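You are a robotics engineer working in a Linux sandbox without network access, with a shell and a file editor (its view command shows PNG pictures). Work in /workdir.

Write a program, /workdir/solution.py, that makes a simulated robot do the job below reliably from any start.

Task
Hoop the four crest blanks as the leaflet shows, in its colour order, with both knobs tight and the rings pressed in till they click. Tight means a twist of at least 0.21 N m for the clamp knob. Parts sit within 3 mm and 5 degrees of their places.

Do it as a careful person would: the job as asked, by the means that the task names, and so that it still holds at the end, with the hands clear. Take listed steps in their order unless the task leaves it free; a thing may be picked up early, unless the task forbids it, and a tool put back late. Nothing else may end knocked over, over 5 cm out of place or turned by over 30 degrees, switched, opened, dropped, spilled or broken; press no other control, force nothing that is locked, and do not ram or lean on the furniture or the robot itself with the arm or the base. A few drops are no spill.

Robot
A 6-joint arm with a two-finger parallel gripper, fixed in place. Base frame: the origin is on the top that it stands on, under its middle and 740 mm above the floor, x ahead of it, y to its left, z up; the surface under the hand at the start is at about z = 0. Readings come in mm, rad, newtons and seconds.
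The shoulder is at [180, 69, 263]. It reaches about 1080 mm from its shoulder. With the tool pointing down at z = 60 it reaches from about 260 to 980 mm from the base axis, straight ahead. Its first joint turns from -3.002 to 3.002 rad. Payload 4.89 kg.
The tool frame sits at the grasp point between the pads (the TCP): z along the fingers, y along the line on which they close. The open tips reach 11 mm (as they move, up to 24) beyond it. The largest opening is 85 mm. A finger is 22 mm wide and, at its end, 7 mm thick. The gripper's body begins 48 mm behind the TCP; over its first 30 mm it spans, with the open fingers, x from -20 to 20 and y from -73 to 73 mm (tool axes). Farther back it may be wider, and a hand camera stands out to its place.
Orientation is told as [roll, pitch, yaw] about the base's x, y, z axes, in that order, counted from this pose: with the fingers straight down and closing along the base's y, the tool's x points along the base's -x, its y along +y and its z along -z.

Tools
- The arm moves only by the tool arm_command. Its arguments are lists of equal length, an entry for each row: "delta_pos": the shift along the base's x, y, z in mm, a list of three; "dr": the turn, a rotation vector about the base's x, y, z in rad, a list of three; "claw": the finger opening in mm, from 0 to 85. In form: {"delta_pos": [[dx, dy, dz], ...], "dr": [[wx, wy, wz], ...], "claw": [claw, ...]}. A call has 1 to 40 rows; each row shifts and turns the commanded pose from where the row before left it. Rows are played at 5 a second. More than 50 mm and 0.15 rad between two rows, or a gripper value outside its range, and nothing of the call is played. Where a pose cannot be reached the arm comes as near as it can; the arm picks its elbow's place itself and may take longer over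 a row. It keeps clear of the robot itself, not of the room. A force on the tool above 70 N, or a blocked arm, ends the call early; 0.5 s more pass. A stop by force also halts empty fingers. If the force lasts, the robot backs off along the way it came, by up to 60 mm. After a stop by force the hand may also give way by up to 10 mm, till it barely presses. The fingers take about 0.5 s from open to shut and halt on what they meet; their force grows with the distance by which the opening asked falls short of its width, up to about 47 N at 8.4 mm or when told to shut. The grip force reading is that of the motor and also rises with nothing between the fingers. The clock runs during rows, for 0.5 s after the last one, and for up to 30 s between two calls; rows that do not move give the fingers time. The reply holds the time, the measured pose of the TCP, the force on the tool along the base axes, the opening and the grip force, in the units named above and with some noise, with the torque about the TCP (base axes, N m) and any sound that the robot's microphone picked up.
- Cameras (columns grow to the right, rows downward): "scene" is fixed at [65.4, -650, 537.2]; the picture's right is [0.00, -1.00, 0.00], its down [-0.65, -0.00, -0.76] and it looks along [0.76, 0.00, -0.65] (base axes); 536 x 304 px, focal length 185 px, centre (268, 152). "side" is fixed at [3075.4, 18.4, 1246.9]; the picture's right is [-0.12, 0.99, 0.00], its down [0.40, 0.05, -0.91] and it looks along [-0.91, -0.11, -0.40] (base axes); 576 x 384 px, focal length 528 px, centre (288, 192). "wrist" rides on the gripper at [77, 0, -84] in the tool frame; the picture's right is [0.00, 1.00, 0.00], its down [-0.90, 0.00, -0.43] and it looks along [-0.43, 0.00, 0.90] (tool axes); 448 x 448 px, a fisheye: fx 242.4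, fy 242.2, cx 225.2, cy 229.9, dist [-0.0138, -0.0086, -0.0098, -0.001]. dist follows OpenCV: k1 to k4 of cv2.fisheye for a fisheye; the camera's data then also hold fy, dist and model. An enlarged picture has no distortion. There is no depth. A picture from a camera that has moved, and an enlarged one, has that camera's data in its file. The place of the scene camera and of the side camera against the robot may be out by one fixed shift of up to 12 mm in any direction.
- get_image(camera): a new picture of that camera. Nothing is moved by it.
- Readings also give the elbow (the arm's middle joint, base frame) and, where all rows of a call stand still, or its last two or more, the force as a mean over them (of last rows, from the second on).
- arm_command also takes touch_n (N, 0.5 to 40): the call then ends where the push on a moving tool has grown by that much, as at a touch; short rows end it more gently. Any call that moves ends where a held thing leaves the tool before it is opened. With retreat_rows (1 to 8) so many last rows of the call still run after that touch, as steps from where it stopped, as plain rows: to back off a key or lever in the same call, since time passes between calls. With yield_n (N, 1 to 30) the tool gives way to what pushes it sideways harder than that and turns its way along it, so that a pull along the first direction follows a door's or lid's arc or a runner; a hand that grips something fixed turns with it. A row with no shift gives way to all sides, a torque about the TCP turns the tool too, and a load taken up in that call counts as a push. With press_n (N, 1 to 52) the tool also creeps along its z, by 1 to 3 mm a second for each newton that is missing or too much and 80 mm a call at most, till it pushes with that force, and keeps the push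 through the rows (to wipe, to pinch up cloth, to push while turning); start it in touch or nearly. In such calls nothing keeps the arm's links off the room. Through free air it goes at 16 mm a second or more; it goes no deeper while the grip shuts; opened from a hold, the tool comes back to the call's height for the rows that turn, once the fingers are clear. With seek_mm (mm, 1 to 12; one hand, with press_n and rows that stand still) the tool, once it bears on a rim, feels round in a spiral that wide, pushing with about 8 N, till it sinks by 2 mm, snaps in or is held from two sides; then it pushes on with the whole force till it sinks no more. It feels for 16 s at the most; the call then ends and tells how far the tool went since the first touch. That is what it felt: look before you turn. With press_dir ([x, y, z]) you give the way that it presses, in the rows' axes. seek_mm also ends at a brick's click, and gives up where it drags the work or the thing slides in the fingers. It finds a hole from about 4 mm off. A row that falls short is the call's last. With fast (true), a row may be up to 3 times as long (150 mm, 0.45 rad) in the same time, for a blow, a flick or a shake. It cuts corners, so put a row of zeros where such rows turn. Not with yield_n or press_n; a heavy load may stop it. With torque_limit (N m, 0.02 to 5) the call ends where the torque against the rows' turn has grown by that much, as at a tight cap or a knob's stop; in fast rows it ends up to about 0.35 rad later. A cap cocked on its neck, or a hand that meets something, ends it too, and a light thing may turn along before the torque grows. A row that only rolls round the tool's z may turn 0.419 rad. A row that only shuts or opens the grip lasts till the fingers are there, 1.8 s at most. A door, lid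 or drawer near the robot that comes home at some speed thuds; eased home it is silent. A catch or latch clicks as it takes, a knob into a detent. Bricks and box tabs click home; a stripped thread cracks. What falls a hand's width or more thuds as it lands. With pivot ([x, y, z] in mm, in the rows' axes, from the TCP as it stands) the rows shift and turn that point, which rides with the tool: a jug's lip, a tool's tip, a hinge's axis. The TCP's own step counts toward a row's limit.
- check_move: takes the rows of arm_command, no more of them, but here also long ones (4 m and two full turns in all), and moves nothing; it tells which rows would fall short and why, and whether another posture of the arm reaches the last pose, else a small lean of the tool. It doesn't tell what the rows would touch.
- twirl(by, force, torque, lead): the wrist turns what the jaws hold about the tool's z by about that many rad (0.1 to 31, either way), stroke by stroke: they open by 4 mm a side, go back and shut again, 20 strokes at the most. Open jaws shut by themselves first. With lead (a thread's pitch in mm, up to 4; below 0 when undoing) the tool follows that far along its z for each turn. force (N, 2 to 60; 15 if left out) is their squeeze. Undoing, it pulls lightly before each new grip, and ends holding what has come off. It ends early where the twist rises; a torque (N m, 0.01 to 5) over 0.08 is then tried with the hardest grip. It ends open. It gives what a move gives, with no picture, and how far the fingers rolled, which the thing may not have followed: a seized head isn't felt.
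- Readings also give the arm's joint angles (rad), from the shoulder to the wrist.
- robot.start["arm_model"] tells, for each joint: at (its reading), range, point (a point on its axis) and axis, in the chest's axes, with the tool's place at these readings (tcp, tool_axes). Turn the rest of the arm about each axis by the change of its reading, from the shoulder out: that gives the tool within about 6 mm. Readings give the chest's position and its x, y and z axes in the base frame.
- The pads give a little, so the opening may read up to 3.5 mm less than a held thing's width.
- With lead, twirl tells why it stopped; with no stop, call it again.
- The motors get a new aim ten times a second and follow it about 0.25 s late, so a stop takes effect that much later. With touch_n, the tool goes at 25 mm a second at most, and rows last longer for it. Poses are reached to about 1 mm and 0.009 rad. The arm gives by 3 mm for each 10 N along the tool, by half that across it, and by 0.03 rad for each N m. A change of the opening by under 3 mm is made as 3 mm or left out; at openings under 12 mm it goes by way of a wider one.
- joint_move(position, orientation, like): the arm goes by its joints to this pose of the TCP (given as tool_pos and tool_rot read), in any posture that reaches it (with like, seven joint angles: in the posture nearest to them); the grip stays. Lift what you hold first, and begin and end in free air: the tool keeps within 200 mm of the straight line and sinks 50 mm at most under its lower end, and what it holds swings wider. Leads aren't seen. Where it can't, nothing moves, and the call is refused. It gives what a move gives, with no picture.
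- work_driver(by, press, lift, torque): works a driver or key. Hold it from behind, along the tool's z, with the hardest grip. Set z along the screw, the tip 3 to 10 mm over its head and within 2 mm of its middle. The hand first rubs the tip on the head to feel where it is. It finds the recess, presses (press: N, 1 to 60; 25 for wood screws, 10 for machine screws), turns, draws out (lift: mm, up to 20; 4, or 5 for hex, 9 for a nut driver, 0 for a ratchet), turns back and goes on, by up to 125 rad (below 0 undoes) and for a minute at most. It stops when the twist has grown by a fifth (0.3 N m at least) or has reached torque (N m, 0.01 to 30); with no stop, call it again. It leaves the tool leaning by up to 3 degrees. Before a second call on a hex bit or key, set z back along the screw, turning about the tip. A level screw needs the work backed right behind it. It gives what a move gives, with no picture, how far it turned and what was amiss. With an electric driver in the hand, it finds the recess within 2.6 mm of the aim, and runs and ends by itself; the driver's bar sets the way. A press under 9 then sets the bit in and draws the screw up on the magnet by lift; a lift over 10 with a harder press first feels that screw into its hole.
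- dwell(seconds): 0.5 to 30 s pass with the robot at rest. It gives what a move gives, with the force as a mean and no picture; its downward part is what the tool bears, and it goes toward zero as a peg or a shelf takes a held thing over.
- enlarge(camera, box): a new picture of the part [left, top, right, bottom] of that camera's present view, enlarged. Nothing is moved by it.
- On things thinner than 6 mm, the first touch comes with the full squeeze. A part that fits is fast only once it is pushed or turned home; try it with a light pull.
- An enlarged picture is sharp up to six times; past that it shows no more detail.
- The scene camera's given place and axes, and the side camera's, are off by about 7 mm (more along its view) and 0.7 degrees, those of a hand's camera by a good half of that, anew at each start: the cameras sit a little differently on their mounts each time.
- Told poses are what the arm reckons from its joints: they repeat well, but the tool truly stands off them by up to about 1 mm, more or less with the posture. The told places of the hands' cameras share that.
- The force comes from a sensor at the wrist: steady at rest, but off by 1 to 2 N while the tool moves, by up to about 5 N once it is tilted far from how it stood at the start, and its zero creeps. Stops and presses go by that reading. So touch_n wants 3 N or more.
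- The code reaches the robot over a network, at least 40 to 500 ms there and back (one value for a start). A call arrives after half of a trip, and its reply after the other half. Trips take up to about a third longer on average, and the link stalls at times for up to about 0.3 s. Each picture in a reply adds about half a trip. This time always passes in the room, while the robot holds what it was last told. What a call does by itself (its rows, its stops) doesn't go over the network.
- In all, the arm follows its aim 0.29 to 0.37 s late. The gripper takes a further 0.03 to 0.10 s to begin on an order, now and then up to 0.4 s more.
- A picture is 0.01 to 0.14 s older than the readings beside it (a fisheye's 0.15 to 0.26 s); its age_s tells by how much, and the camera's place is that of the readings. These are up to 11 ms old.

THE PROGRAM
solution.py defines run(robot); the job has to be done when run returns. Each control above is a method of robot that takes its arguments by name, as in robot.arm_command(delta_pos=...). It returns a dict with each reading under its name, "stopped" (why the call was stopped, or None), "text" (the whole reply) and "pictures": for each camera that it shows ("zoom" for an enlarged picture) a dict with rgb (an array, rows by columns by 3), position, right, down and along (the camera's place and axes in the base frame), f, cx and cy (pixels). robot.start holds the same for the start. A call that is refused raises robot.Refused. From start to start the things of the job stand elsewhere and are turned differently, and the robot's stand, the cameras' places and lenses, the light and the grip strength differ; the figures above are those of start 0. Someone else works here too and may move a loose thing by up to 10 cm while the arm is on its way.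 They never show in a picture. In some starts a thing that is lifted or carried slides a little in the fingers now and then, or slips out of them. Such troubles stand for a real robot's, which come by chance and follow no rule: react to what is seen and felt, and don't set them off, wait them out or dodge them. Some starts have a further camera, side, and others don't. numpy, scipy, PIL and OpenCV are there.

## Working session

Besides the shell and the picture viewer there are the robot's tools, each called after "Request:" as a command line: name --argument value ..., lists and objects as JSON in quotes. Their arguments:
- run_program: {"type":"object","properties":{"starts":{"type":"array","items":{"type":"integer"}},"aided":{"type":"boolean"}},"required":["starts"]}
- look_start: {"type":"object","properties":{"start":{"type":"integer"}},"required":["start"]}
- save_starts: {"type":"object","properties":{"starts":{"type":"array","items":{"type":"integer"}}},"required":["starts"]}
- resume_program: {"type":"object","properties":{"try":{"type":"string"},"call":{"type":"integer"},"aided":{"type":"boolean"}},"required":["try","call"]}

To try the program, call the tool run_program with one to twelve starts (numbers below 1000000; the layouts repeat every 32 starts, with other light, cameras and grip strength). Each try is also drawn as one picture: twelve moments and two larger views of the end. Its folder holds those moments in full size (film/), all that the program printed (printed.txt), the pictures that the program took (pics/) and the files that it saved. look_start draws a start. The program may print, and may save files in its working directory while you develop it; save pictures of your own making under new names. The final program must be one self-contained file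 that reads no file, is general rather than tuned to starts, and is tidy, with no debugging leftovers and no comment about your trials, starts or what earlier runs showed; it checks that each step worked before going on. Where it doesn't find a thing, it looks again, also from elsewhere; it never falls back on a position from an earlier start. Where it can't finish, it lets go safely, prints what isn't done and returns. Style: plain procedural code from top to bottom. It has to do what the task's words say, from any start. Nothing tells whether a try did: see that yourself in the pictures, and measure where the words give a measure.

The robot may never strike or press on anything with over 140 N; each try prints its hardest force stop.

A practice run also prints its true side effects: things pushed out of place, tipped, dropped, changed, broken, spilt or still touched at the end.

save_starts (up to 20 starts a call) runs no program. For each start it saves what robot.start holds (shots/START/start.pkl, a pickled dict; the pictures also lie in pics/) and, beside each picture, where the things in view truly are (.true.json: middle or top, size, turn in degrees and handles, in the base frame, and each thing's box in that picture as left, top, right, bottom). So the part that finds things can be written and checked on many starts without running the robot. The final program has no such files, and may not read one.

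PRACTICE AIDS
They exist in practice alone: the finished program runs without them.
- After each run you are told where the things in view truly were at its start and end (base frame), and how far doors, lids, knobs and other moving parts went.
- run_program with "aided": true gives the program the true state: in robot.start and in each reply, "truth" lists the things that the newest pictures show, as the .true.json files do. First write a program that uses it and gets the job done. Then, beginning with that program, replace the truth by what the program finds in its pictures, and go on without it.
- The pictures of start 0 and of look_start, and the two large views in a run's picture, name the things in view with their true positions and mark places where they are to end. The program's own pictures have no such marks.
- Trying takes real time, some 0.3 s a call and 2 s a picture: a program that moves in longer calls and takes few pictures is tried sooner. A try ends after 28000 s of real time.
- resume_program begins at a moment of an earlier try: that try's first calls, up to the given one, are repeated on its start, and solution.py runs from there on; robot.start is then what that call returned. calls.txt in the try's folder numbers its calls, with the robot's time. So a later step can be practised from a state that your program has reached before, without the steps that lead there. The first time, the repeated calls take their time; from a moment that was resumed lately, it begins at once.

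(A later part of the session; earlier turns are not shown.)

```bash
cd /workdir && ./mk.sh && wc -l src/* solution.py && cat src/a_head.py src/h_grip.py
```

```text
    58 src/a_head.py
    68 src/b_geom.py
   223 src/c_move.py
   104 src/d1_pic.py
   183 src/d2_fit.py
    65 src/e_survey.py
   101 src/f_parts.py
    49 src/g_leaflet.py
   318 src/h_grip.py
   248 src/i_steps.py
    21 src/z_dev0.py
    21 src/z_dev1.py
    60 src/z_run.py
    65 src/zz_dev.py
  1542 solution.py
  3126 total
"""Hoops four crest blanks: frame onto the plate, two knobs, backings, blanks in the leaflet's order, rings.

Lengths are in mm and angles in rad. A pose is a pair (rotation matrix, position). The plate's and the
frame's own axes have x along them, y toward the fence and z up. A hand's yaw points from its camera to
its fingers.
"""
import contextlib
import itertools

import cv2
import numpy as np
from scipy import ndimage
from scipy.optimize import least_squares
from scipy.spatial.transform import Rotation

UP = np.array([0.0, 0.0, 1.0])
WRIST_LENGTH, WRIST_LINK, WRIST_NEAREST, ELBOW_BACK = 242.0, 100.0, 290.0, 30.0
FOREARM_ASIDE, CLEAR_HEIGHT = 127.0, 45.0
HAND_CORNERS = [(x, side * y, z) for x, y, z in ((20, 73, 40), (-20, 73, 40), (-105, 25, 70), (11, 40, -20), (-11, 40, -20))
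                for side in (1, -1)]

PLATE_TOP, STUD_TOP, FENCE_TOP = 12.0, 25.0, 20.0
STUDS = [np.array([x, 12.0, 0.0]) for x in (-168.0, 168.0)]
SOCKETS = [np.array([x, 0.0, 0.0]) for x in (-102.0, -34.0, 34.0, 102.0)]
FRAME_THICK, COLLAR_TOP = 5.0, 15.0
FLOOR = PLATE_TOP + FRAME_THICK
POST_TOP, RING_TOP, KNOB_TOP = 19.0, 37.0, 39.0
KNOB_TORQUE, THREAD_PITCH = 0.3, 1.25
NUDGES = [0.7 * np.array([x, y, 0]) for x, y in ((0, 0), (1, 0), (-1, 0), (0.5, 0.9), (0.5, -0.9), (-0.5, 0.9), (-0.5, -0.9),
                                                 (2, 0), (-2, 0), (1.5, 0.9), (1.5, -0.9), (-1.5, 0.9), (-1.5, -0.9))]
TRIES = 8
LEAFLET_LEAN, DRAWING_HEIGHT, LEAFLET_ROOM = np.radians(30), 59.0, 20.0

# Round parts. rests: the heights that one may lie at, the usual one first. rims: the radii that show from afar.
# edges: each with its radius, its depth under the top, and between which facings toward the eye it shows.
# face: the band of radii that has its colour. hold: how far under its top it is held, and how far up the fingers.
# claw: the opening asked to hold it. seat: the height of its top once it is fitted.
PARTS = {
    "knob": {"width": 31.5, "height": 22.0, "rests": (0.0, PLATE_TOP, FLOOR), "rims": (15.3,), "flutes": 1.05,
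             "edges": ((4.27, 0, -1, 1), (15.5, 0, -1, -0.3), (15.5, 0, 0.25, 1), (16.0, 0.75, -0.3, 1), (15.9, 18, 0.2, 1)),
             "face": (6, 13), "hold": (6.0, 7.0), "claw": 20.0, "seat": KNOB_TOP},
    "backing": {"width": 44.0, "height": 2.0, "rests": (POST_TOP, 0.0, 10.0), "rims": (22.0,), "flutes": 0,
                "edges": ((21.85, 0, -1, 1), (21.75, 2, 0.2, 1)),
                "face": (0, 19.5), "hold": (1.0, 3.5), "claw": 40.0, "seat": FLOOR + 2},
    "blank": {"width": 44.0, "height": 3.0, "rests": (POST_TOP, 0.0, 10.0), "rims": (22.0,), "flutes": 0,
              "edges": ((19.5, 0, -1, 1), (21.9, 0, -1, 1), (21.9, 3, 0.2, 1)),
              "face": (0, 17), "hold": (1.5, 4.0), "claw": 40.0, "seat": FLOOR + 5},
    "ring": {"width": 52.0, "height": 15.0, "rests": (0.0, PLATE_TOP), "rims": (18.2, 25.0), "flutes": 0,
             "edges": ((18.2, 0, -1, 1), (18.3, 15, -1, -0.2)),
             "face": (19.5, 23.5), "hold": (4.0, 4.0), "claw": 44.0, "seat": RING_TOP},
}

state = {}


class Trouble(Exception):
    """A step that can't be finished."""



# ---------------------------------------------------------------- handling round parts

def on_plate(point):
    return (np.abs(inward(state["plate"], point))[:2] < [195, 45]).all()


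def bedded(kind, pose):
    """Whether this is a disc that is not on a post or a knob, so that the finger tips can't pass below its rim."""
    height, stand = PARTS[kind]["height"], KNOB_TOP if on_plate(pose[1]) else POST_TOP
    return height < 5 and (tilt_of(pose[0]) > 0 or abs(pose[1][2] - height - stand) > 1)


def grasp_position(kind, pose, rotation):
    """The TCP's place for taking a part: a leaning hand takes it nearer to the fingers' lower corners."""
    part, angle = PARTS[kind], lean_of(pose[0].T @ rotation)[1]
    (depth, up), aside = part["hold"], np.clip(15 * angle, -5, 5)
    if bedded(kind, pose):
        depth, up, aside = part["height"], 2.0, 9 * np.sign(angle)
    return outward(pose, -UP * depth) - rotation @ [aside, 0, up - tip_reach(part["width"])]


def plate_relief():
    """Points all over the top of the plate and of what is fixed on it."""
    points = grid(np.arange(-216, 217, 1.5), np.arange(-45, 46, 1.5), 0).reshape(-1, 3)
    x, y, _ = points.T
    layers = [(np.abs(y) < 14, 4), (np.abs(x) < 195, PLATE_TOP), ((np.abs(x) < 130) & (np.abs(y - 35) < 5), FENCE_TOP),
              ((np.abs(x) < 186) & (np.abs(y) < 29), FLOOR)]
    layers += [(gap(points.T, stud) < 4, STUD_TOP) for stud in STUDS]
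    layers += [((np.abs(gap(points.T, socket) - 24.3) < 1.7) & (np.abs(x - socket[0]) > 13), PLATE_TOP + COLLAR_TOP)
               for socket in SOCKETS]
    room = outward(state["plate"], points)
    layers += [(gap(room.T, place) < PARTS[kind]["width"] / 2, z)
               for kind, z in (("knob", KNOB_TOP), ("ring", RING_TOP)) for place in state["placed"][kind]]
    room[:, 2] = np.max([covered * z for covered, z in layers], 0)
    return room


def obstacles(kind, pose):
    """Points on the tops of the things round a part that stand higher than its lowest point."""
    top, radius = pose[1], PARTS[kind]["width"] / 2
    spots = [plate_relief(), state["clutter"][gap(state["clutter"].T, top) > radius + 7]]
    spots += [arc(other["top"], PARTS[other["kind"]]["width"] / 2, 80)[0] for other in state["loose"]
              if gap(other["top"], top) > 25 and other["score"] > 0.5]
    spots = np.concatenate(spots)
    lowest = outward(pose, arc(-UP * PARTS[kind]["height"], radius, 24)[0])[:, 2].min()
    return spots[(gap(spots.T, top) < radius + 35) & (spots[:, 2] > lowest + 2.5)]


def grasp_rotation(kind, pose):
    """The hand's best rotation for taking a part: room for the fingers and the arm, little lean."""
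    top, width = pose[1], PARTS[kind]["width"]
    near = obstacles(kind, pose)
    failed = [yaw for place, yaw in state["misses"] if gap(place, top) < 20]
    ranked = []
    angles = [angle for angle in np.linspace(-0.55, 0.55, 23) if abs(angle) > 0.12 or not bedded(kind, pose)]
    for swing, angle in itertools.product(np.arange(-2.55, 2.6, 0.15), angles):
        rotation = pose[0] @ leaning(heading(top) + swing, angle)
        position = grasp_position(kind, pose, rotation)
        if not (reachable(position, rotation) and reachable(at_height(position, clear_level()), rotation)):
            continue
        x, y, z = inward((rotation, position), near).T
        beyond = np.stack([np.abs(x) - 11, np.abs(np.abs(y) - width / 2 - 7) - 6, -tip_reach(width) - z])
        room = np.linalg.norm(np.maximum(beyond, 0), axis=0)
        again = sum(abs(np.sin(yaw - yaw_of(rotation))) < 0.4 for yaw in failed)
        cost = 0.1 * (room == 0).sum() - room.min(initial=8) - min(arm_room(position, rotation), LEAFLET_ROOM)
        ranked.append((cost + 25 * abs(angle) + 0.7 * abs(swing) + 4 * again + 20 * abs(rotation[2, 1]), rotation))
    for _, rotation in sorted(ranked, key=lambda entry: entry[0])[:120]:
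        if can_reach(grasp_position(kind, pose, rotation), rotation):
            return rotation
    raise Trouble("the " + kind + " is out of reach")


def measure(views, kind, guesses, span):
    """A round part's pose from close pictures; None if it is not there. Of two equal fits the less tilted is taken."""
    outline = round_outline(kind)
    if PARTS[kind]["flutes"]:
        guesses = [(rotation @ turn(k * np.pi / 16), top) for rotation, top in guesses for k in range(4)]
    spots = sorted((spot(views[0], guess, outline, span) for guess in guesses), key=lambda found: -found[1])
    free = range(6 if PARTS[kind]["flutes"] else 5)
    fits = [fit(views[:1], pose, outline, free, (2.0, 1.2, 0.7, 0.7)) for pose, _ in spots[:12]]
    if len(views) > 1:
        fits = [fit(views, pose, outline, free, (3.0, 1.5, 0.7)) for pose, _ in fits]
    pose, share = max(fits, key=lambda found: sum(contrast(view, found[0], outline) for view in views)
                      - 0.06 * tilt_of(found[0][0]))
    print("  measure", kind, f"score {spots[0][1]:.2f} share {share:.2f} contrast {contrast(views[0], pose, outline):.2f}", pose[1], lean_of(pose[0]))  #DEV
    return pose if share > 0.4 and spots[0][1] > 0.3 else None


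def identify(views, kind, tops, span):
    """The pose and the colour of a loose part, level or tilted, about one of these points; None if there is none."""
    tilts = [np.zeros(3)] + [angle * turn(way * np.pi / 3)[:, 0] for angle in (0.25, 0.5) for way in range(6)]
    pose = measure(views, kind, [(Rotation.from_rotvec(tilt).as_matrix(), top) for tilt in tilts for top in tops], span)
    if pose is None or tilt_of(pose[0]) > 0.9:
        return None
    seat = seen_at(views[0]["eye"], pose[1], PARTS[kind]["seat"])
    if abs(pose[1][2] - seat[2]) < 0.07 * (views[0]["eye"][2] - seat[2]) and any(
            gap(seat, place) < 3 for place in state["placed"][kind]):
        return None
    patch = grid(np.arange(-24, 25), np.arange(-24, 25), 0)
    colour = looks_like(kind, np.linalg.norm(patch, axis=-1), colours(views[0], outward(pose, patch)) / state["white"])
    return None if colour is None else ((pose[0] @ turn(-yaw_of(pose[0])), pose[1]), colour)


def levelled(kind, pose, eye):
    """The pose set onto the nearest of the part's resting heights, or None if it does not lie level there."""
    part = PARTS[kind]
    z = part["height"] + min(part["rests"], key=lambda rest: abs(rest + part["height"] - pose[1][2]))
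    if abs(pose[1][2] - z) < 2.2 + part["height"] / 12 and tilt_of(pose[0]) < 0.12:
        return np.eye(3), seen_at(eye, pose[1], z)
    return None


def locate(sighting):
    """The exact pose of a sighted part, from above it. One that does not lie level is seen from two places."""
    kind, top = sighting["kind"], sighting["top"]
    heights = [rest + PARTS[kind]["height"] for rest in PARTS[kind]["rests"]]
    views = [close_view(top, 50)]
    found = identify(views, kind, [top] + [at_height(top, z) for z in heights if abs(z - top[2]) > 6], 16)
    if found is not None and levelled(kind, found[0], views[0]["eye"]) is None:
        rotation, position = state["aim"]
        for way in ((1, 0, 0.3), (0, 1, 0.3), (0, -1, 0.3)):
            aside = position + 45 * turn(yaw_of(rotation)) @ way
            if reachable(aside, rotation) and arm_room(aside, rotation) > LEAFLET_ROOM:
                move(aside)
                found = identify(views + [close_view(found[0][1], 50)], kind, [found[0][1]], 6)
                break
    return found and (levelled(kind, found[0], views[0]["eye"]) or found[0])


def search_near(kind, point):
    """Looks closely round the place where a part was last had, and notes such parts as are there."""
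    state["claw"] = 85.0
    rotation = turn(yaw_of(state["plate"][0]) + np.pi / 2)
    stand_at(at_height(point + 40 * rotation[:, 0], 150), rotation)
    view = close_view(at_height(point, 20), 115)
    heights = PARTS[kind]["height"] + np.array([0, 14, 28])
    hints = []
    for z in heights:
        points, scores, _ = chart([view], z, PARTS[kind]["rims"])
        hints += [(scores[cell], seen_at(view["eye"], points[cell], heights[1])) for cell in peaks_of(scores, 0.2)]
    hints = [hint for _, hint in sorted(hints, key=lambda entry: -entry[0])]
    hints = [hint for index, hint in enumerate(hints) if all(gap(hint, other) > 10 for other in hints[:index])]
    for hint in hints[:12][::-1]:
        found = identify([view], kind, [seen_at(view["eye"], hint, z) for z in heights], 9)
        if found is not None and leaflet_room(found[0][1]) > 10:
            (_, top), colour = found
            print("  found near", kind, top, round(tilt_of(found[0][0]), 2))  #DEV
            state["loose"] = [other for other in state["loose"] if gap(other["top"], top) > 20]
            state["loose"].append({"kind": kind, "top": top, "colour": colour, "score": 1.0})


def holds():
    return state["held"] is not None and abs(state["now"]["width"] - state["held"]["width"]) < 2.5


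def grip(kind, pose, rotation):
    """Lowers the fingers round a part and closes them; beside a bedded disc they go down until they touch."""
    part, position = PARTS[kind], grasp_position(kind, pose, rotation)
    opening = state["claw"] = part["width"] + (4 if bedded(kind, pose) else 10)
    go(at_height(position, position[2] + 20), rotation)
    touched = feel_down(position[2], 1.0 if bedded(kind, pose) else 2.5, 4)
    print("  grip: touched", touched, "top up the fingers", inward(hand(), pose[1]) + UP * tip_reach(opening))  #DEV
    if inward(hand(), pose[1])[2] + tip_reach(opening) < -1:
        return False
    if touched:
        move(hand()[1] + UP * (-1 if bedded(kind, pose) else tip_reach(part["width"]) - tip_reach(opening)))
    set_claw(part["claw"])
    if abs(state["now"]["width"] - part["width"]) > 2.5:
        set_claw(opening)
        return False
    rim = carried(relative(hand(), pose), (np.eye(3), -UP * part["height"]))[1]
    state["held"] = {"kind": kind, "pose": relative(hand(), pose), "width": state["now"]["width"], "origin": hand(),
                     "opening": opening, "below": max(-rim[2], tip_reach(part["width"]) + 11 * tilt_of(rotation))}
    return True


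def slide_free(kind, pose, rotation, tries):
    """Moves a disc downhill and away from its neighbours: by turns pushed at its rim and dragged by its face."""
    top, near = pose[1], obstacles(kind, pose)
    way = max(arc([0, 0, 0], 25, 16)[0], key=lambda way: gap(near.T, top + way).min(initial=45) + way @ pose[0][:, 2]
              - on_plate(top) * way @ state["plate"][0][:, 1] + min(leaflet_room(top + way), 60))
    way = turn((0, 1, -1)[tries // 2 % 3]) @ way
    at_rim = (tries + (tilt_of(pose[0]) > 0.1)) % 2
    corner = [9 * np.sign(lean_of(pose[0].T @ rotation)[1]), 0, -tip_reach(14)]
    start = top - 1.7 * way * at_rim - rotation @ corner
    rise(clear_level())
    state["claw"] = 14.0
    go(at_height(start, clear_level()), rotation)
    touched = feel_down(start[2] - 5, 2.0, 4)
    if at_rim:
        move(hand()[1] + 2.2 * way + 0.7 * UP, step=3.0, touch_n=8)
    elif touched:
        play(np.tile(way / 10, (10, 1)), np.zeros((10, 3)), press_n=4, press_dir=[0, 0, -1])
    print("  slid", way, "rim", at_rim, "touched", touched, hand()[1] + rotation @ corner - top, state["now"]["ft_force"], state["now"]["stopped"])  #DEV
    state["last"] = kind, top + way


def take(sighting):
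    """Picks a sighted part up and lifts it clear."""
    kind, pose = sighting["kind"], (np.eye(3), sighting["top"])
    state["loose"] = [other for other in state["loose"] if gap(other["top"], sighting["top"]) > 20]
    state["claw"], state["last"] = PARTS[kind]["width"] + 10, (kind, sighting["top"])
    rotation = grasp_rotation(kind, pose)
    travel(at_height(grasp_position(kind, pose, rotation), clear_level()), rotation)
    seen, pose = pose, locate(sighting)
    if pose is None:
        state["empty"].append(sighting)
        raise Trouble("no " + kind + " where one was seen")
    if tilt_of(pose[0]) > 0 or np.linalg.norm(pose[1] - seen[1]) > 4 or bedded(kind, pose) != bedded(kind, seen):
        rotation = grasp_rotation(kind, pose)
        travel(at_height(grasp_position(kind, pose, rotation), clear_level()), rotation)
    print("  take", kind, pose[1], "bedded", bedded(kind, pose), "swing", round(wrap(yaw_of(rotation) - heading(pose[1])), 2), "lean", lean_of(rotation))  #DEV
    tries = sum(gap(place, pose[1]) < 10 for place, _ in state["misses"])
    state["misses"].append((pose[1], yaw_of(rotation)))
    if not grip(kind, pose, rotation):
        if bedded(kind, pose):
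            slide_free(kind, pose, rotation, tries)
        raise Trouble("the " + kind + " was not gripped")
    rise(clear_level())
    if bedded(kind, pose):
        regrip(kind)


def regrip(kind):
    """Lays a disc that is held by the fingers' corners on a knob, and takes it there in the usual way."""
    knob = min(state["placed"]["knob"], key=lambda place: gap(place, hand()[1]))
    hold_over(knob, along_plate(knob))
    regard_held()
    lower_onto(knob, NUDGES[0], KNOB_TOP, 4, 3)
    release(PARTS[kind]["width"] + 10)
    rise(clear_level())
    if not grip(kind, (np.eye(3), at_height(knob, KNOB_TOP + PARTS[kind]["height"])), turn(yaw_of(state["aim"][0]))):
        raise Trouble("the " + kind + " was not gripped on the knob")
    rise(clear_level())


def hold_over(place, yaws, sweep=0.0):
    """Carries the held part, level, to above the place, with the first yaw from which it can be turned by the sweep."""
    axis = state["held"]["pose"][0][:, 2]

    def pose_at(yaw, z):
        rotation = leaning(yaw, np.arctan2(axis[0], axis[2]))
        return at_height(place - rotation @ state["held"]["pose"][1], z), rotation

    def fault(yaw):
        poses = [pose_at(yaw - part * sweep, clear_level() - 25) for part in np.linspace(0, 1, 9)]
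        return 5 * sum(not reachable(*pose) for pose in poses) - min(LEAFLET_ROOM, *(arm_room(*pose) for pose in poses))

    for yaw in sorted(yaws, key=fault):
        if reachable(*pose_at(yaw, clear_level())) and can_reach(*pose_at(yaw, clear_level() - 30)):
            return travel(*pose_at(yaw, clear_level()))
    raise Trouble("the place is out of reach")


def regard_held():
    """Measures how the part sits between the fingers now."""
    held = state["held"]
    if not holds():
        raise Trouble("the " + held["kind"] + " slipped out")
    guess = carried(hand(), held["pose"])
    view = close_view(guess[1], 42)
    pose = measure([view], held["kind"], [(guess[0], guess[1] + UP * slid) for slid in (0, -2.5, 2.5, -5, 5, 8)], 9)
    if pose is None:
        raise Trouble("the " + held["kind"] + " can't be made out in the fingers")
    pose, rotation, top = relative(hand(), pose), *held["pose"]
    print("  in hand: moved", pose[1] - top, "axis", pose[0][:, 2] - rotation[:, 2], truth_in_hand())  #DEV
    if pose[0][:, 2] @ rotation[:, 2] > np.cos(0.04):
        depth = (pose[1][2] + top[2]) / 2 if abs(pose[1][2] - top[2]) < 1.5 else pose[1][2]
        pose = rotation, seen_at(inward(hand(), view["eye"]), pose[1], depth)
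    held["pose"] = pose


def lower_onto(place, nudge, rim, sink, force):
    """Centres the held part over the nudged place and lowers it until it touches. Gives the height of its underside."""
    held = state["held"]
    place = place + turn(yaw_of(state["aim"][0])) @ nudge
    axis = held["pose"][0][:, 2]
    underside = outward(held["pose"], -UP * PARTS[held["kind"]]["height"])
    rotation = leaning(yaw_of(state["aim"][0]), np.arctan2(axis[0], axis[2]))
    position = at_height(place, rim + 4) - rotation @ underside
    settle(position, rotation)
    print("  settled: off", (outward(hand(), underside) - place)[:2])  #DEV
    if held["kind"] != "knob":
        # A slight tilt about the TCP makes up for what the arm's steps leave over.
        lever, short = hand()[0] @ underside, at_height(place - outward(hand(), underside), 0)
        tilt = np.clip(np.cross(lever, short) / (lever @ lever), -0.03, 0.03) * [1, 1, 0]
        move(state["aim"][1], Rotation.from_rotvec(tilt).as_matrix() @ state["aim"][0])
        print("  tilted: off", (outward(hand(), underside) - place)[:2])  #DEV
    feel_down(position[2] - 4 - sink, 1.0, force)
    print("  lowered: off", (outward(hand(), underside) - place)[:2], "underside", outward(hand(), underside)[2].round(2))  #DEV
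    return outward(hand(), underside)[2]


def release(opening):
    if state["held"] is not None and state["held"]["kind"] in PARTS:
        # A part that has slipped out lies some way back along its path.
        back = at_height(state["held"]["origin"][1] - hand()[1], 0) * (not holds())
        state["last"] = state["held"]["kind"], hand()[1] + back * 40 / max(40, np.linalg.norm(back))
    state["held"] = None
    set_claw(opening)


def let_go():
    """Puts back what the hand still holds, opens it and lifts it clear."""
    if holds():
        rotation, position = state["held"]["origin"]
        with contextlib.suppress(Trouble):
            travel(at_height(position, max(clear_level(), position[2] + 15)), rotation)
        with contextlib.suppress(Trouble):
            feel_down(position[2] - 2, 2.0, 4)
    with contextlib.suppress(Trouble):
        if state["held"] is not None:
            release(state["held"]["opening"])
        elif state["now"]["finger_force"] > 3:
            release(min(85.0, state["now"]["width"] + 6))
        rise(clear_level())
```

```bash
cd /workdir && cat src/i_steps.py src/z_run.py src/zz_dev.py
```

```text
# ---------------------------------------------------------------- the frame

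def frame_views(pose, radius):
    return [close_view(outward(pose, [x, 0, FRAME_THICK]), radius) for x in (-145, 145, -50, 50)]


def across(pose):
    """The hand's rotation that closes along the frame, with the camera away from the leaflet."""
    return pose[0] @ turn(np.pi / 2 * np.sign(pose[0][:, 0] @ state["plate"][0][:, 0]))


def look_at_frame(guess):
    """The frame's pose from above it, with its holes on the side of its y."""
    state["claw"] = 40.0
    travel(at_height(guess[1], 125), turn(yaw_of(across(guess))))
    views = frame_views(guess, 62)
    pose, _ = fit(views, guess, frame_outline, (0, 1, 2, 5), (12, 6), greenness)
    pose, share = fit(views, pose, frame_outline, range(6), (6, 3, 1.5, 1, 1), greenness)
    marks = []
    for side in (1, -1):
        mark = 0.0
        for view, stud in zip(views, STUDS):
            patch = grid(np.arange(-8, 9), np.arange(-8, 9), 0)
            rgb = np.log(colours(view, outward(pose, patch + stud * [1, side, 1] + UP * FRAME_THICK)) + 25)
            radii = np.linalg.norm(patch, axis=-1)
            mark += np.abs(rgb[radii < 3.5] - np.median(rgb[radii > 6], 0)).mean()
        marks.append(mark)
    print("  frame", inward(state["plate"], pose[1]), "yaw", np.degrees(yaw_of(state["plate"][0].T @ pose[0])).round(2), lean_of(pose[0]) * 1e3, f"share {share:.2f}", np.array(marks))  #DEV
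    if share < 0.5 or max(marks) < 2 * min(marks):
        raise Trouble("the frame is not where it was seen")
    return pose if marks[0] > marks[1] else (pose[0] @ turn(np.pi), pose[1])


def frame_seated(pose):
    ends = inward(state["plate"], outward(pose, STUDS)) - STUDS - UP * PLATE_TOP
    return np.abs(ends).max() < 2.5 and tilt_of(pose[0]) < 0.04


def take_frame(pose):
    """Grips the frame by the walls of its two middle collars and lifts it."""
    grips = []
    for angle in sorted(np.linspace(-0.2, 0.2, 9), key=abs):
        rotation = across(pose) @ leaning(0, angle)
        grips.append((outward(pose, UP * (FRAME_THICK + 1.5 + 11 * abs(angle))) + tip_reach(28) * rotation[:, 2], rotation))
    position, rotation = max(grips, key=lambda grip: min(arm_room(*grip), LEAFLET_ROOM))
    go(position + UP * 22, rotation)
    if feel_down(position[2], 2.5, 5) and hand()[1][2] > position[2] + 3:
        raise Trouble("a finger met a collar")
    set_claw(15.0)
    if abs(state["now"]["width"] - 28.2) > 3:
        raise Trouble("the frame was not gripped")
    state["held"] = {"kind": "frame", "pose": relative(hand(), pose), "width": state["now"]["width"], "origin": hand(),
                     "opening": 38.0, "below": tip_reach(28)}
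    rise(clear_level())


def hand_for(pose):
    """The hand's rotation and position that bring the held thing to this pose."""
    rotation = pose[0] @ state["held"]["pose"][0].T
    return rotation, pose[1] - rotation @ state["held"]["pose"][1]


def seat_frame():
    """Turns the held frame round before the plate and lowers it over the studs."""
    plate, held = state["plate"], state["held"]
    turning_place = outward(plate, [0, -40, clear_level()])
    go(turning_place, turn(yaw_of(state["aim"][0])))
    rotation, position = hand_for((plate[0], outward(plate, UP * PLATE_TOP)))
    go(turning_place, rotation)
    for nudge in NUDGES:
        go(at_height(position, clear_level()), rotation)
        guess = carried(hand(), held["pose"])
        pose, share = fit(frame_views(guess, 42), guess, frame_outline, range(6), (8, 4, 2, 1, 0.7), greenness)
        print("  frame in hand", inward(guess, pose[1]), Rotation.from_matrix(guess[0].T @ pose[0]).as_rotvec() * 1e3, f"share {share:.2f}")  #DEV
        if share < 0.5 or not holds():
            raise Trouble("the frame is not in the fingers as it should be")
        held["pose"] = relative(hand(), pose)
        rotation, position = hand_for((plate[0], outward(plate, nudge + UP * PLATE_TOP)))
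        settle(position + UP * (STUD_TOP - PLATE_TOP + 4), rotation)
        feel_down(position[2] - 3, 1.0, 5)
        print("  frame lowered", inward(plate, outward(carried(hand(), held["pose"]), STUDS)).ravel())  #DEV
        if hand()[1][2] < position[2] + 2.5:
            return release(38.0)
    raise Trouble("the frame does not go over the studs")


def mount_frame():
    if state["frame"] is None:
        raise Trouble("the frame was not found")
    pose = look_at_frame(state["frame"])
    if not frame_seated(pose):
        take_frame(pose)
        seat_frame()
        if not frame_seated(look_at_frame((state["plate"][0], outward(state["plate"], UP * PLATE_TOP)))):
            raise Trouble("the frame does not lie on the plate")


def along_plate(place):
    """The two yaws that keep the fingers in the collars' gaps, the handier first."""
    yaw = yaw_of(state["plate"][0])
    return sorted((yaw, yaw + np.pi), key=lambda candidate: abs(wrap(candidate - heading(place))))


def measure_sockets():
    """The middles of the clamped frame's sockets: each is seen from above, and an even row is laid through them."""
    plate = state["plate"]
    state["claw"] = 70.0
    offsets = []
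    for socket in SOCKETS:
        place = outward(plate, socket + UP * FLOOR)
        travel(at_height(place, clear_level()), turn(along_plate(place)[0]))
        pose, share = fit([close_view(place, 45)], (plate[0], outward(plate, UP * PLATE_TOP)), window_outline,
                          (0, 1), (2, 1, 0.6), greenness)
        print("  socket", inward(plate, pose[1]), f"share {share:.2f}")  #DEV
        if share < 0.4 or not frame_seated(pose):
            raise Trouble("a socket can't be made out")
        offsets.append(inward(plate, pose[1]))
    along, sideways, _ = np.transpose(offsets)
    row = np.polyfit([socket[0] for socket in SOCKETS], sideways, 1)
    state["sockets"] = [outward(plate, socket + [along.mean(), np.polyval(row, socket[0]), FLOOR]) for socket in SOCKETS]


# ---------------------------------------------------------------- knobs, discs and rings

def choose(kind, place, count, hue=None):
    """Of the likeliest sightings of a kind, a part that has strayed onto the plate or else the nearest."""
    def doubt(sighting):
        return 0.2 * sum(other["kind"] == kind and gap(other["top"], sighting["top"]) < 15 for other in state["empty"])

    found = [sighting for sighting in state["loose"] if sighting["kind"] == kind
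             and (hue is None or abs(np.angle(hue_of(sighting["colour"]) / hue)) < 0.35)]
    found = sorted(found, key=lambda sighting: doubt(sighting) - sighting["score"])[:count]
    if not found:
        raise Trouble("no " + kind + " was found")
    return min(found, key=lambda sighting: gap(sighting["top"], place) + 1000 * (doubt(sighting) - on_plate(sighting["top"])))


def height_at(place, opening, highest, lowest):
    """Feels with the finger tips for the top of what is at this place, between two heights."""
    rotation = turn(along_plate(place)[0])
    rise(clear_level())
    state["claw"] = opening
    travel(at_height(place, clear_level()), rotation)
    settle(at_height(place, highest + tip_reach(opening)), rotation)
    feel_down(lowest + tip_reach(opening), 1.0, 4)
    print("  height", hand()[1][2] - tip_reach(opening))  #DEV
    return hand()[1][2] - tip_reach(opening)


def knob_top(stud):
    top = height_at(stud, 18.0, STUD_TOP + PARTS["knob"]["height"] + 3, KNOB_TOP - 4)
    rise(clear_level())
    return top


def start_knob(stud):
    """Turns a knob onto the stud under a light push, until it resists a light pull."""
    take(choose("knob", stud, len(STUDS) - len(state["placed"]["knob"])))
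    for nudge in NUDGES:
        hold_over(stud, heading(stud) + np.array([1.3, 1.9, 0.6, 2.4, 0.0]), 18 * 0.14)
        regard_held()
        lower_onto(stud, nudge, STUD_TOP, 4, 4)
        pivot = carried(hand(), state["held"]["pose"])[1] - hand()[1]
        play(np.zeros((18, 3)), np.tile(-0.14 * UP, (18, 1)), press_n=6, press_dir=[0, 0, -1], pivot=pivot.tolist())
        if "force" in (move(hand()[1] + UP * 7, step=1.0, touch_n=9)["stopped"] or ""):
            return release(44.0)
    raise Trouble("the knob does not take the thread")


def fit_knob(index):
    """Screws a knob down until the twist is there, and checks that it has come down on the frame."""
    stud = outward(state["plate"], STUDS[index])
    if index == len(state["placed"]["knob"]):
        start_knob(stud)
        state["placed"]["knob"].append(stud)
    top = knob_top(stud)
    if top < KNOB_TOP - 3:
        state["placed"]["knob"].pop()
        raise Trouble("the knob is not on its stud")
    rotation = turn(heading(stud))
    position = grasp_position("knob", (np.eye(3), at_height(stud, top)), rotation)
    state["claw"] = 44.0
    settle(position + UP * 20, rotation)
    if feel_down(position[2], 2.5, 4):
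        raise Trouble("a finger met the knob")
    for _ in range(5):
        state["now"] = call("twirl", by=25, force=20, torque=KNOB_TORQUE, lead=THREAD_PITCH)
        state["aim"] = hand()
        tight = "torque asked for" in (state["now"]["stopped"] or "")
        if tight:
            break
    set_claw(44.0)
    move(at_height(stud, state["aim"][1][2]), turn(yaw_of(state["aim"][0])))
    if not tight or abs(knob_top(stud) - KNOB_TOP) > 1.7:
        raise Trouble("the knob is not tight")


def sits_in(kind, place):
    """Feels whether a part of this kind is down in the socket; a ring stands a little proud until it is pressed."""
    seat = PARTS[kind]["seat"]
    if kind == "ring":
        return seat - 2 < height_at(place, 32.0, seat + 12, seat - 3) < seat + 4
    return abs(height_at(place, 4.0, PLATE_TOP + COLLAR_TOP + 5, seat - 4) - seat) < 1.7


def fill_socket(kind, index):
    """Takes a part, lets it go once it is down between the socket's collars, and checks how it lies."""
    place, rim = state["sockets"][index], PLATE_TOP + COLLAR_TOP
    if kind == "blank":
        sighting = choose(kind, place, 1, state["order"][index])
    else:
        sighting = choose(kind, place, len(SOCKETS) - index)
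    if gap(sighting["top"], place) < 5 and sits_in(kind, place):
        state["loose"] = [other for other in state["loose"] if other is not sighting]
    else:
        take(sighting)
        for nudge in NUDGES:
            hold_over(place, along_plate(place))
            regard_held()
            if lower_onto(place, nudge, rim, 5 if kind == "ring" else 11, 3) < rim - 1.7:
                break
        else:
            raise Trouble("the " + kind + " does not go into its socket")
        release(PARTS[kind]["width"] + 4.5)
        if not sits_in(kind, place):
            raise Trouble("the " + kind + " does not sit in its socket")
    state["placed"][kind].append(place)


def fit_ring(index):
    """Sets a ring into its socket and presses on its top with both finger tips, harder and harder, until it clicks."""
    place = state["sockets"][index]
    if index == len(state["placed"]["ring"]):
        fill_socket("ring", index)
    elif not sits_in("ring", place):
        state["placed"]["ring"].pop()
        raise Trouble("the ring has left its socket")
    for pushes in range(1, 13):
        reply = play([-UP, -UP, 0 * UP], np.zeros((3, 3)))
        clicked = any(sound in (reply.get("heard") or "") for sound in ("snap", "click"))
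        print("  pressed", hand()[1][2] - tip_reach(32), reply["ft_force"], reply.get("heard"))  #DEV
        if clicked or reply["stopped"] or reply["ft_force"][2] > 52:
            break
    play([UP * pushes] * 2, np.zeros((2, 3)))
    if not clicked and height_at(place, 32.0, RING_TOP + 8, RING_TOP - 3) > RING_TOP + 0.6:
        raise Trouble("the ring did not click")


# ---------------------------------------------------------------- the job

def get_bearings():
    state["plate"] = find_plate()
    if not calibrate():
        raise Trouble("the fence can't be measured")
    views = look_over_table()
    state["white"] = table_colour(views)
    read_leaflet()
    take_stock(views)


def persist(step, *arguments):
    """Does a step; after trouble it frees the hand, looks over the table and begins the step anew."""
    state["last"] = None
    for attempt in range(TRIES):
        try:
            if attempt and step is not get_bearings:
                take_stock(look_over_table())
            if state["last"] is not None:
                search_near(*state["last"])
            step(*arguments)
            return rise(clear_level())
        except Trouble as trouble:
            print("TROUBLE", step.__name__, arguments, trouble)  #DEV
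            if attempt == TRIES - 1:
                raise
            let_go()


def run(robot):
    state.update(robot=robot, now=robot.start, claw=85.0, mount=np.zeros(6), plate=None, leaflet=None, held=None, last=None,
                 looks=0, misses=[], empty=[], placed={kind: [] for kind in PARTS})
    state["aim"], state["home"] = hand(), hand()[1]
    read_arm(robot.start["arm_model"])
    lens = corrected(robot.start["pictures"]["wrist"], state["mount"])
    state["lens"] = dict(lens, eye=inward(hand(), lens["eye"]), axes=lens["axes"] @ hand()[0])

    steps = [("finding the plate and reading the leaflet", get_bearings), ("frame", mount_frame)]
    steps += [(f"knob {index + 1}", fit_knob, index) for index in range(2)]
    steps.append(("finding the sockets", measure_sockets))
    steps += [(f"{kind} {index + 1}", fill_socket, kind, index) for kind in ("backing", "blank") for index in range(4)]
    steps += [(f"ring {index + 1}", fit_ring, index) for index in range(4)]

    try:
        while steps:
            print("STEP", steps[0][0], _n[0])  #DEV
            save_point(steps)  #DEV
            persist(*steps[0][1:])
            steps.pop(0)
    except Exception as trouble:
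        print(_traceback.format_exc())  #DEV
        print("Stopped:", trouble)
        print("Not done:", ", ".join(step[0] for step in steps))
    let_go()
    with contextlib.suppress(Trouble):
        stand_at(at_height(open_space(hand()[1]), 200), state["aim"][0])
    print("END")  #DEV

# ---- dev harness
import traceback as _traceback, pickle as _pk, builtins as _bi
_LOG = open('log.txt', 'w')
def print(*a): _bi.print(f"[{state['now']['t']:.0f}]", *a, file=_LOG, flush=True)
np.set_printoptions(suppress=True, precision=2, linewidth=200)
_views = []
_as_view = as_view
def as_view(picture):
    v = _as_view(picture); v['call'] = _n[0]; v['truth'] = _truth[0]; _views.append(v)
    return v
_n = [0]; _truth = [None]
_CALLS = open('calls.log', 'w')
class _Spy:
    def __init__(s, r): s.r = r; s.start = _pk.load(open('/workdir/shots/0/start.pkl', 'rb')) if _RESUME else r.start; s.Refused = r.Refused; _truth[0] = r.start.get('truth')
    def __getattr__(s, name):
        f = getattr(s.r, name)
        def g(**k):
            r = f(**k); _n[0] += 1
            if r.get('truth'): _truth[0] = r['truth']
            o = {a: b for a, b in k.items() if a not in ('delta_pos', 'dr', 'claw')}
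            if 'tool_pos' in r:
                skip = ('t', 'tool_pos', 'tool_rot', 'ft_force', 'ft_torque', 'width', 'finger_force', 'joint angles', 'elbow', 'chest position', 'chest axes', 'mean force', "joints allow a turn about the tool's z of")
                extra = ' '.join(l[:110] for l in r['text'].split('\n') if l.split(':')[0] not in skip)
                d = np.sum(k['delta_pos'], 0).round(1).tolist() if 'delta_pos' in k else ''
                _bi.print(_n[0], r['t'], name[:5], o or '', d, k.get('claw', [''])[-1], '>', r['tool_pos'], r['tool_rot'], 'F', r.get('mean force', r['ft_force']), 'Tz', r['ft_torque'][2], 'w', r['width'], r['finger_force'], extra, file=_CALLS, flush=True)
            else:
                _bi.print(_n[0], name, o, r['text'][:100] if name == 'check_move' else '', file=_CALLS, flush=True)
            return r
        return g
def truth_in_hand():
    if not _truth[0]: return ''
    t = min((t for t in _truth[0] if 'centre' in t), key=lambda t: np.linalg.norm(np.array(t['centre']) - hand()[1] + [0, 0, 15]))
    mine = outward(carried(hand(), state['held']['pose']), -UP * PARTS[state['held']['kind']]['height'] / 2)
    return f"TRUTH {t['name']} {(np.array(t['centre']) - mine) @ hand()[0]} tilt {t['tilt']}"
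_RESUME = None
def save_point(steps):
    global _RESUME
    if _RESUME:
        d = _pk.load(open(_RESUME, 'rb')); _RESUME = None
        keep = {k: state[k] for k in ('robot',)}
        state.update(d['state']); state.update(keep); del steps[:len(steps) - d['left']]; _n[0] = d['call']
        state['now'] = state['robot'].r.start; state['aim'] = hand()
        print('RESUMED', steps[0][0])
    _pk.dump(dict(state={k: v for k, v in state.items() if k != 'robot'}, left=len(steps), call=_n[0]), open(f'point_{_n[0]}.pkl', 'wb'))
_poses = []
_play = play
def play(shifts, turns, **options):
    r, p = state['aim']
    for a, b in zip(shifts, turns):
        r, p = Rotation.from_rotvec(b).as_matrix() @ r, p + a
        if np.any(a) or np.any(b): _poses.append((_n[0] + 1, r, p))
    return _play(shifts, turns, **options)
def _rooms():
    if state.get('leaflet') is None: return
    low = {}
    for n, r, p in _poses: low[n] = min(low.get(n, 1e9), arm_room(p, r))
    print('ROOM', [(n, round(v)) for n, v in sorted(low.items(), key=lambda e: e[1])[:6]])
_run = run
def run(robot):
    try:
        _run(_Spy(robot))
    finally:
        _rooms()
        _pk.dump(dict(views=_views, state={k: v for k, v in state.items() if k != 'robot'}, truth0=robot.start.get('truth')), open('dump.pkl', 'wb'))
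```

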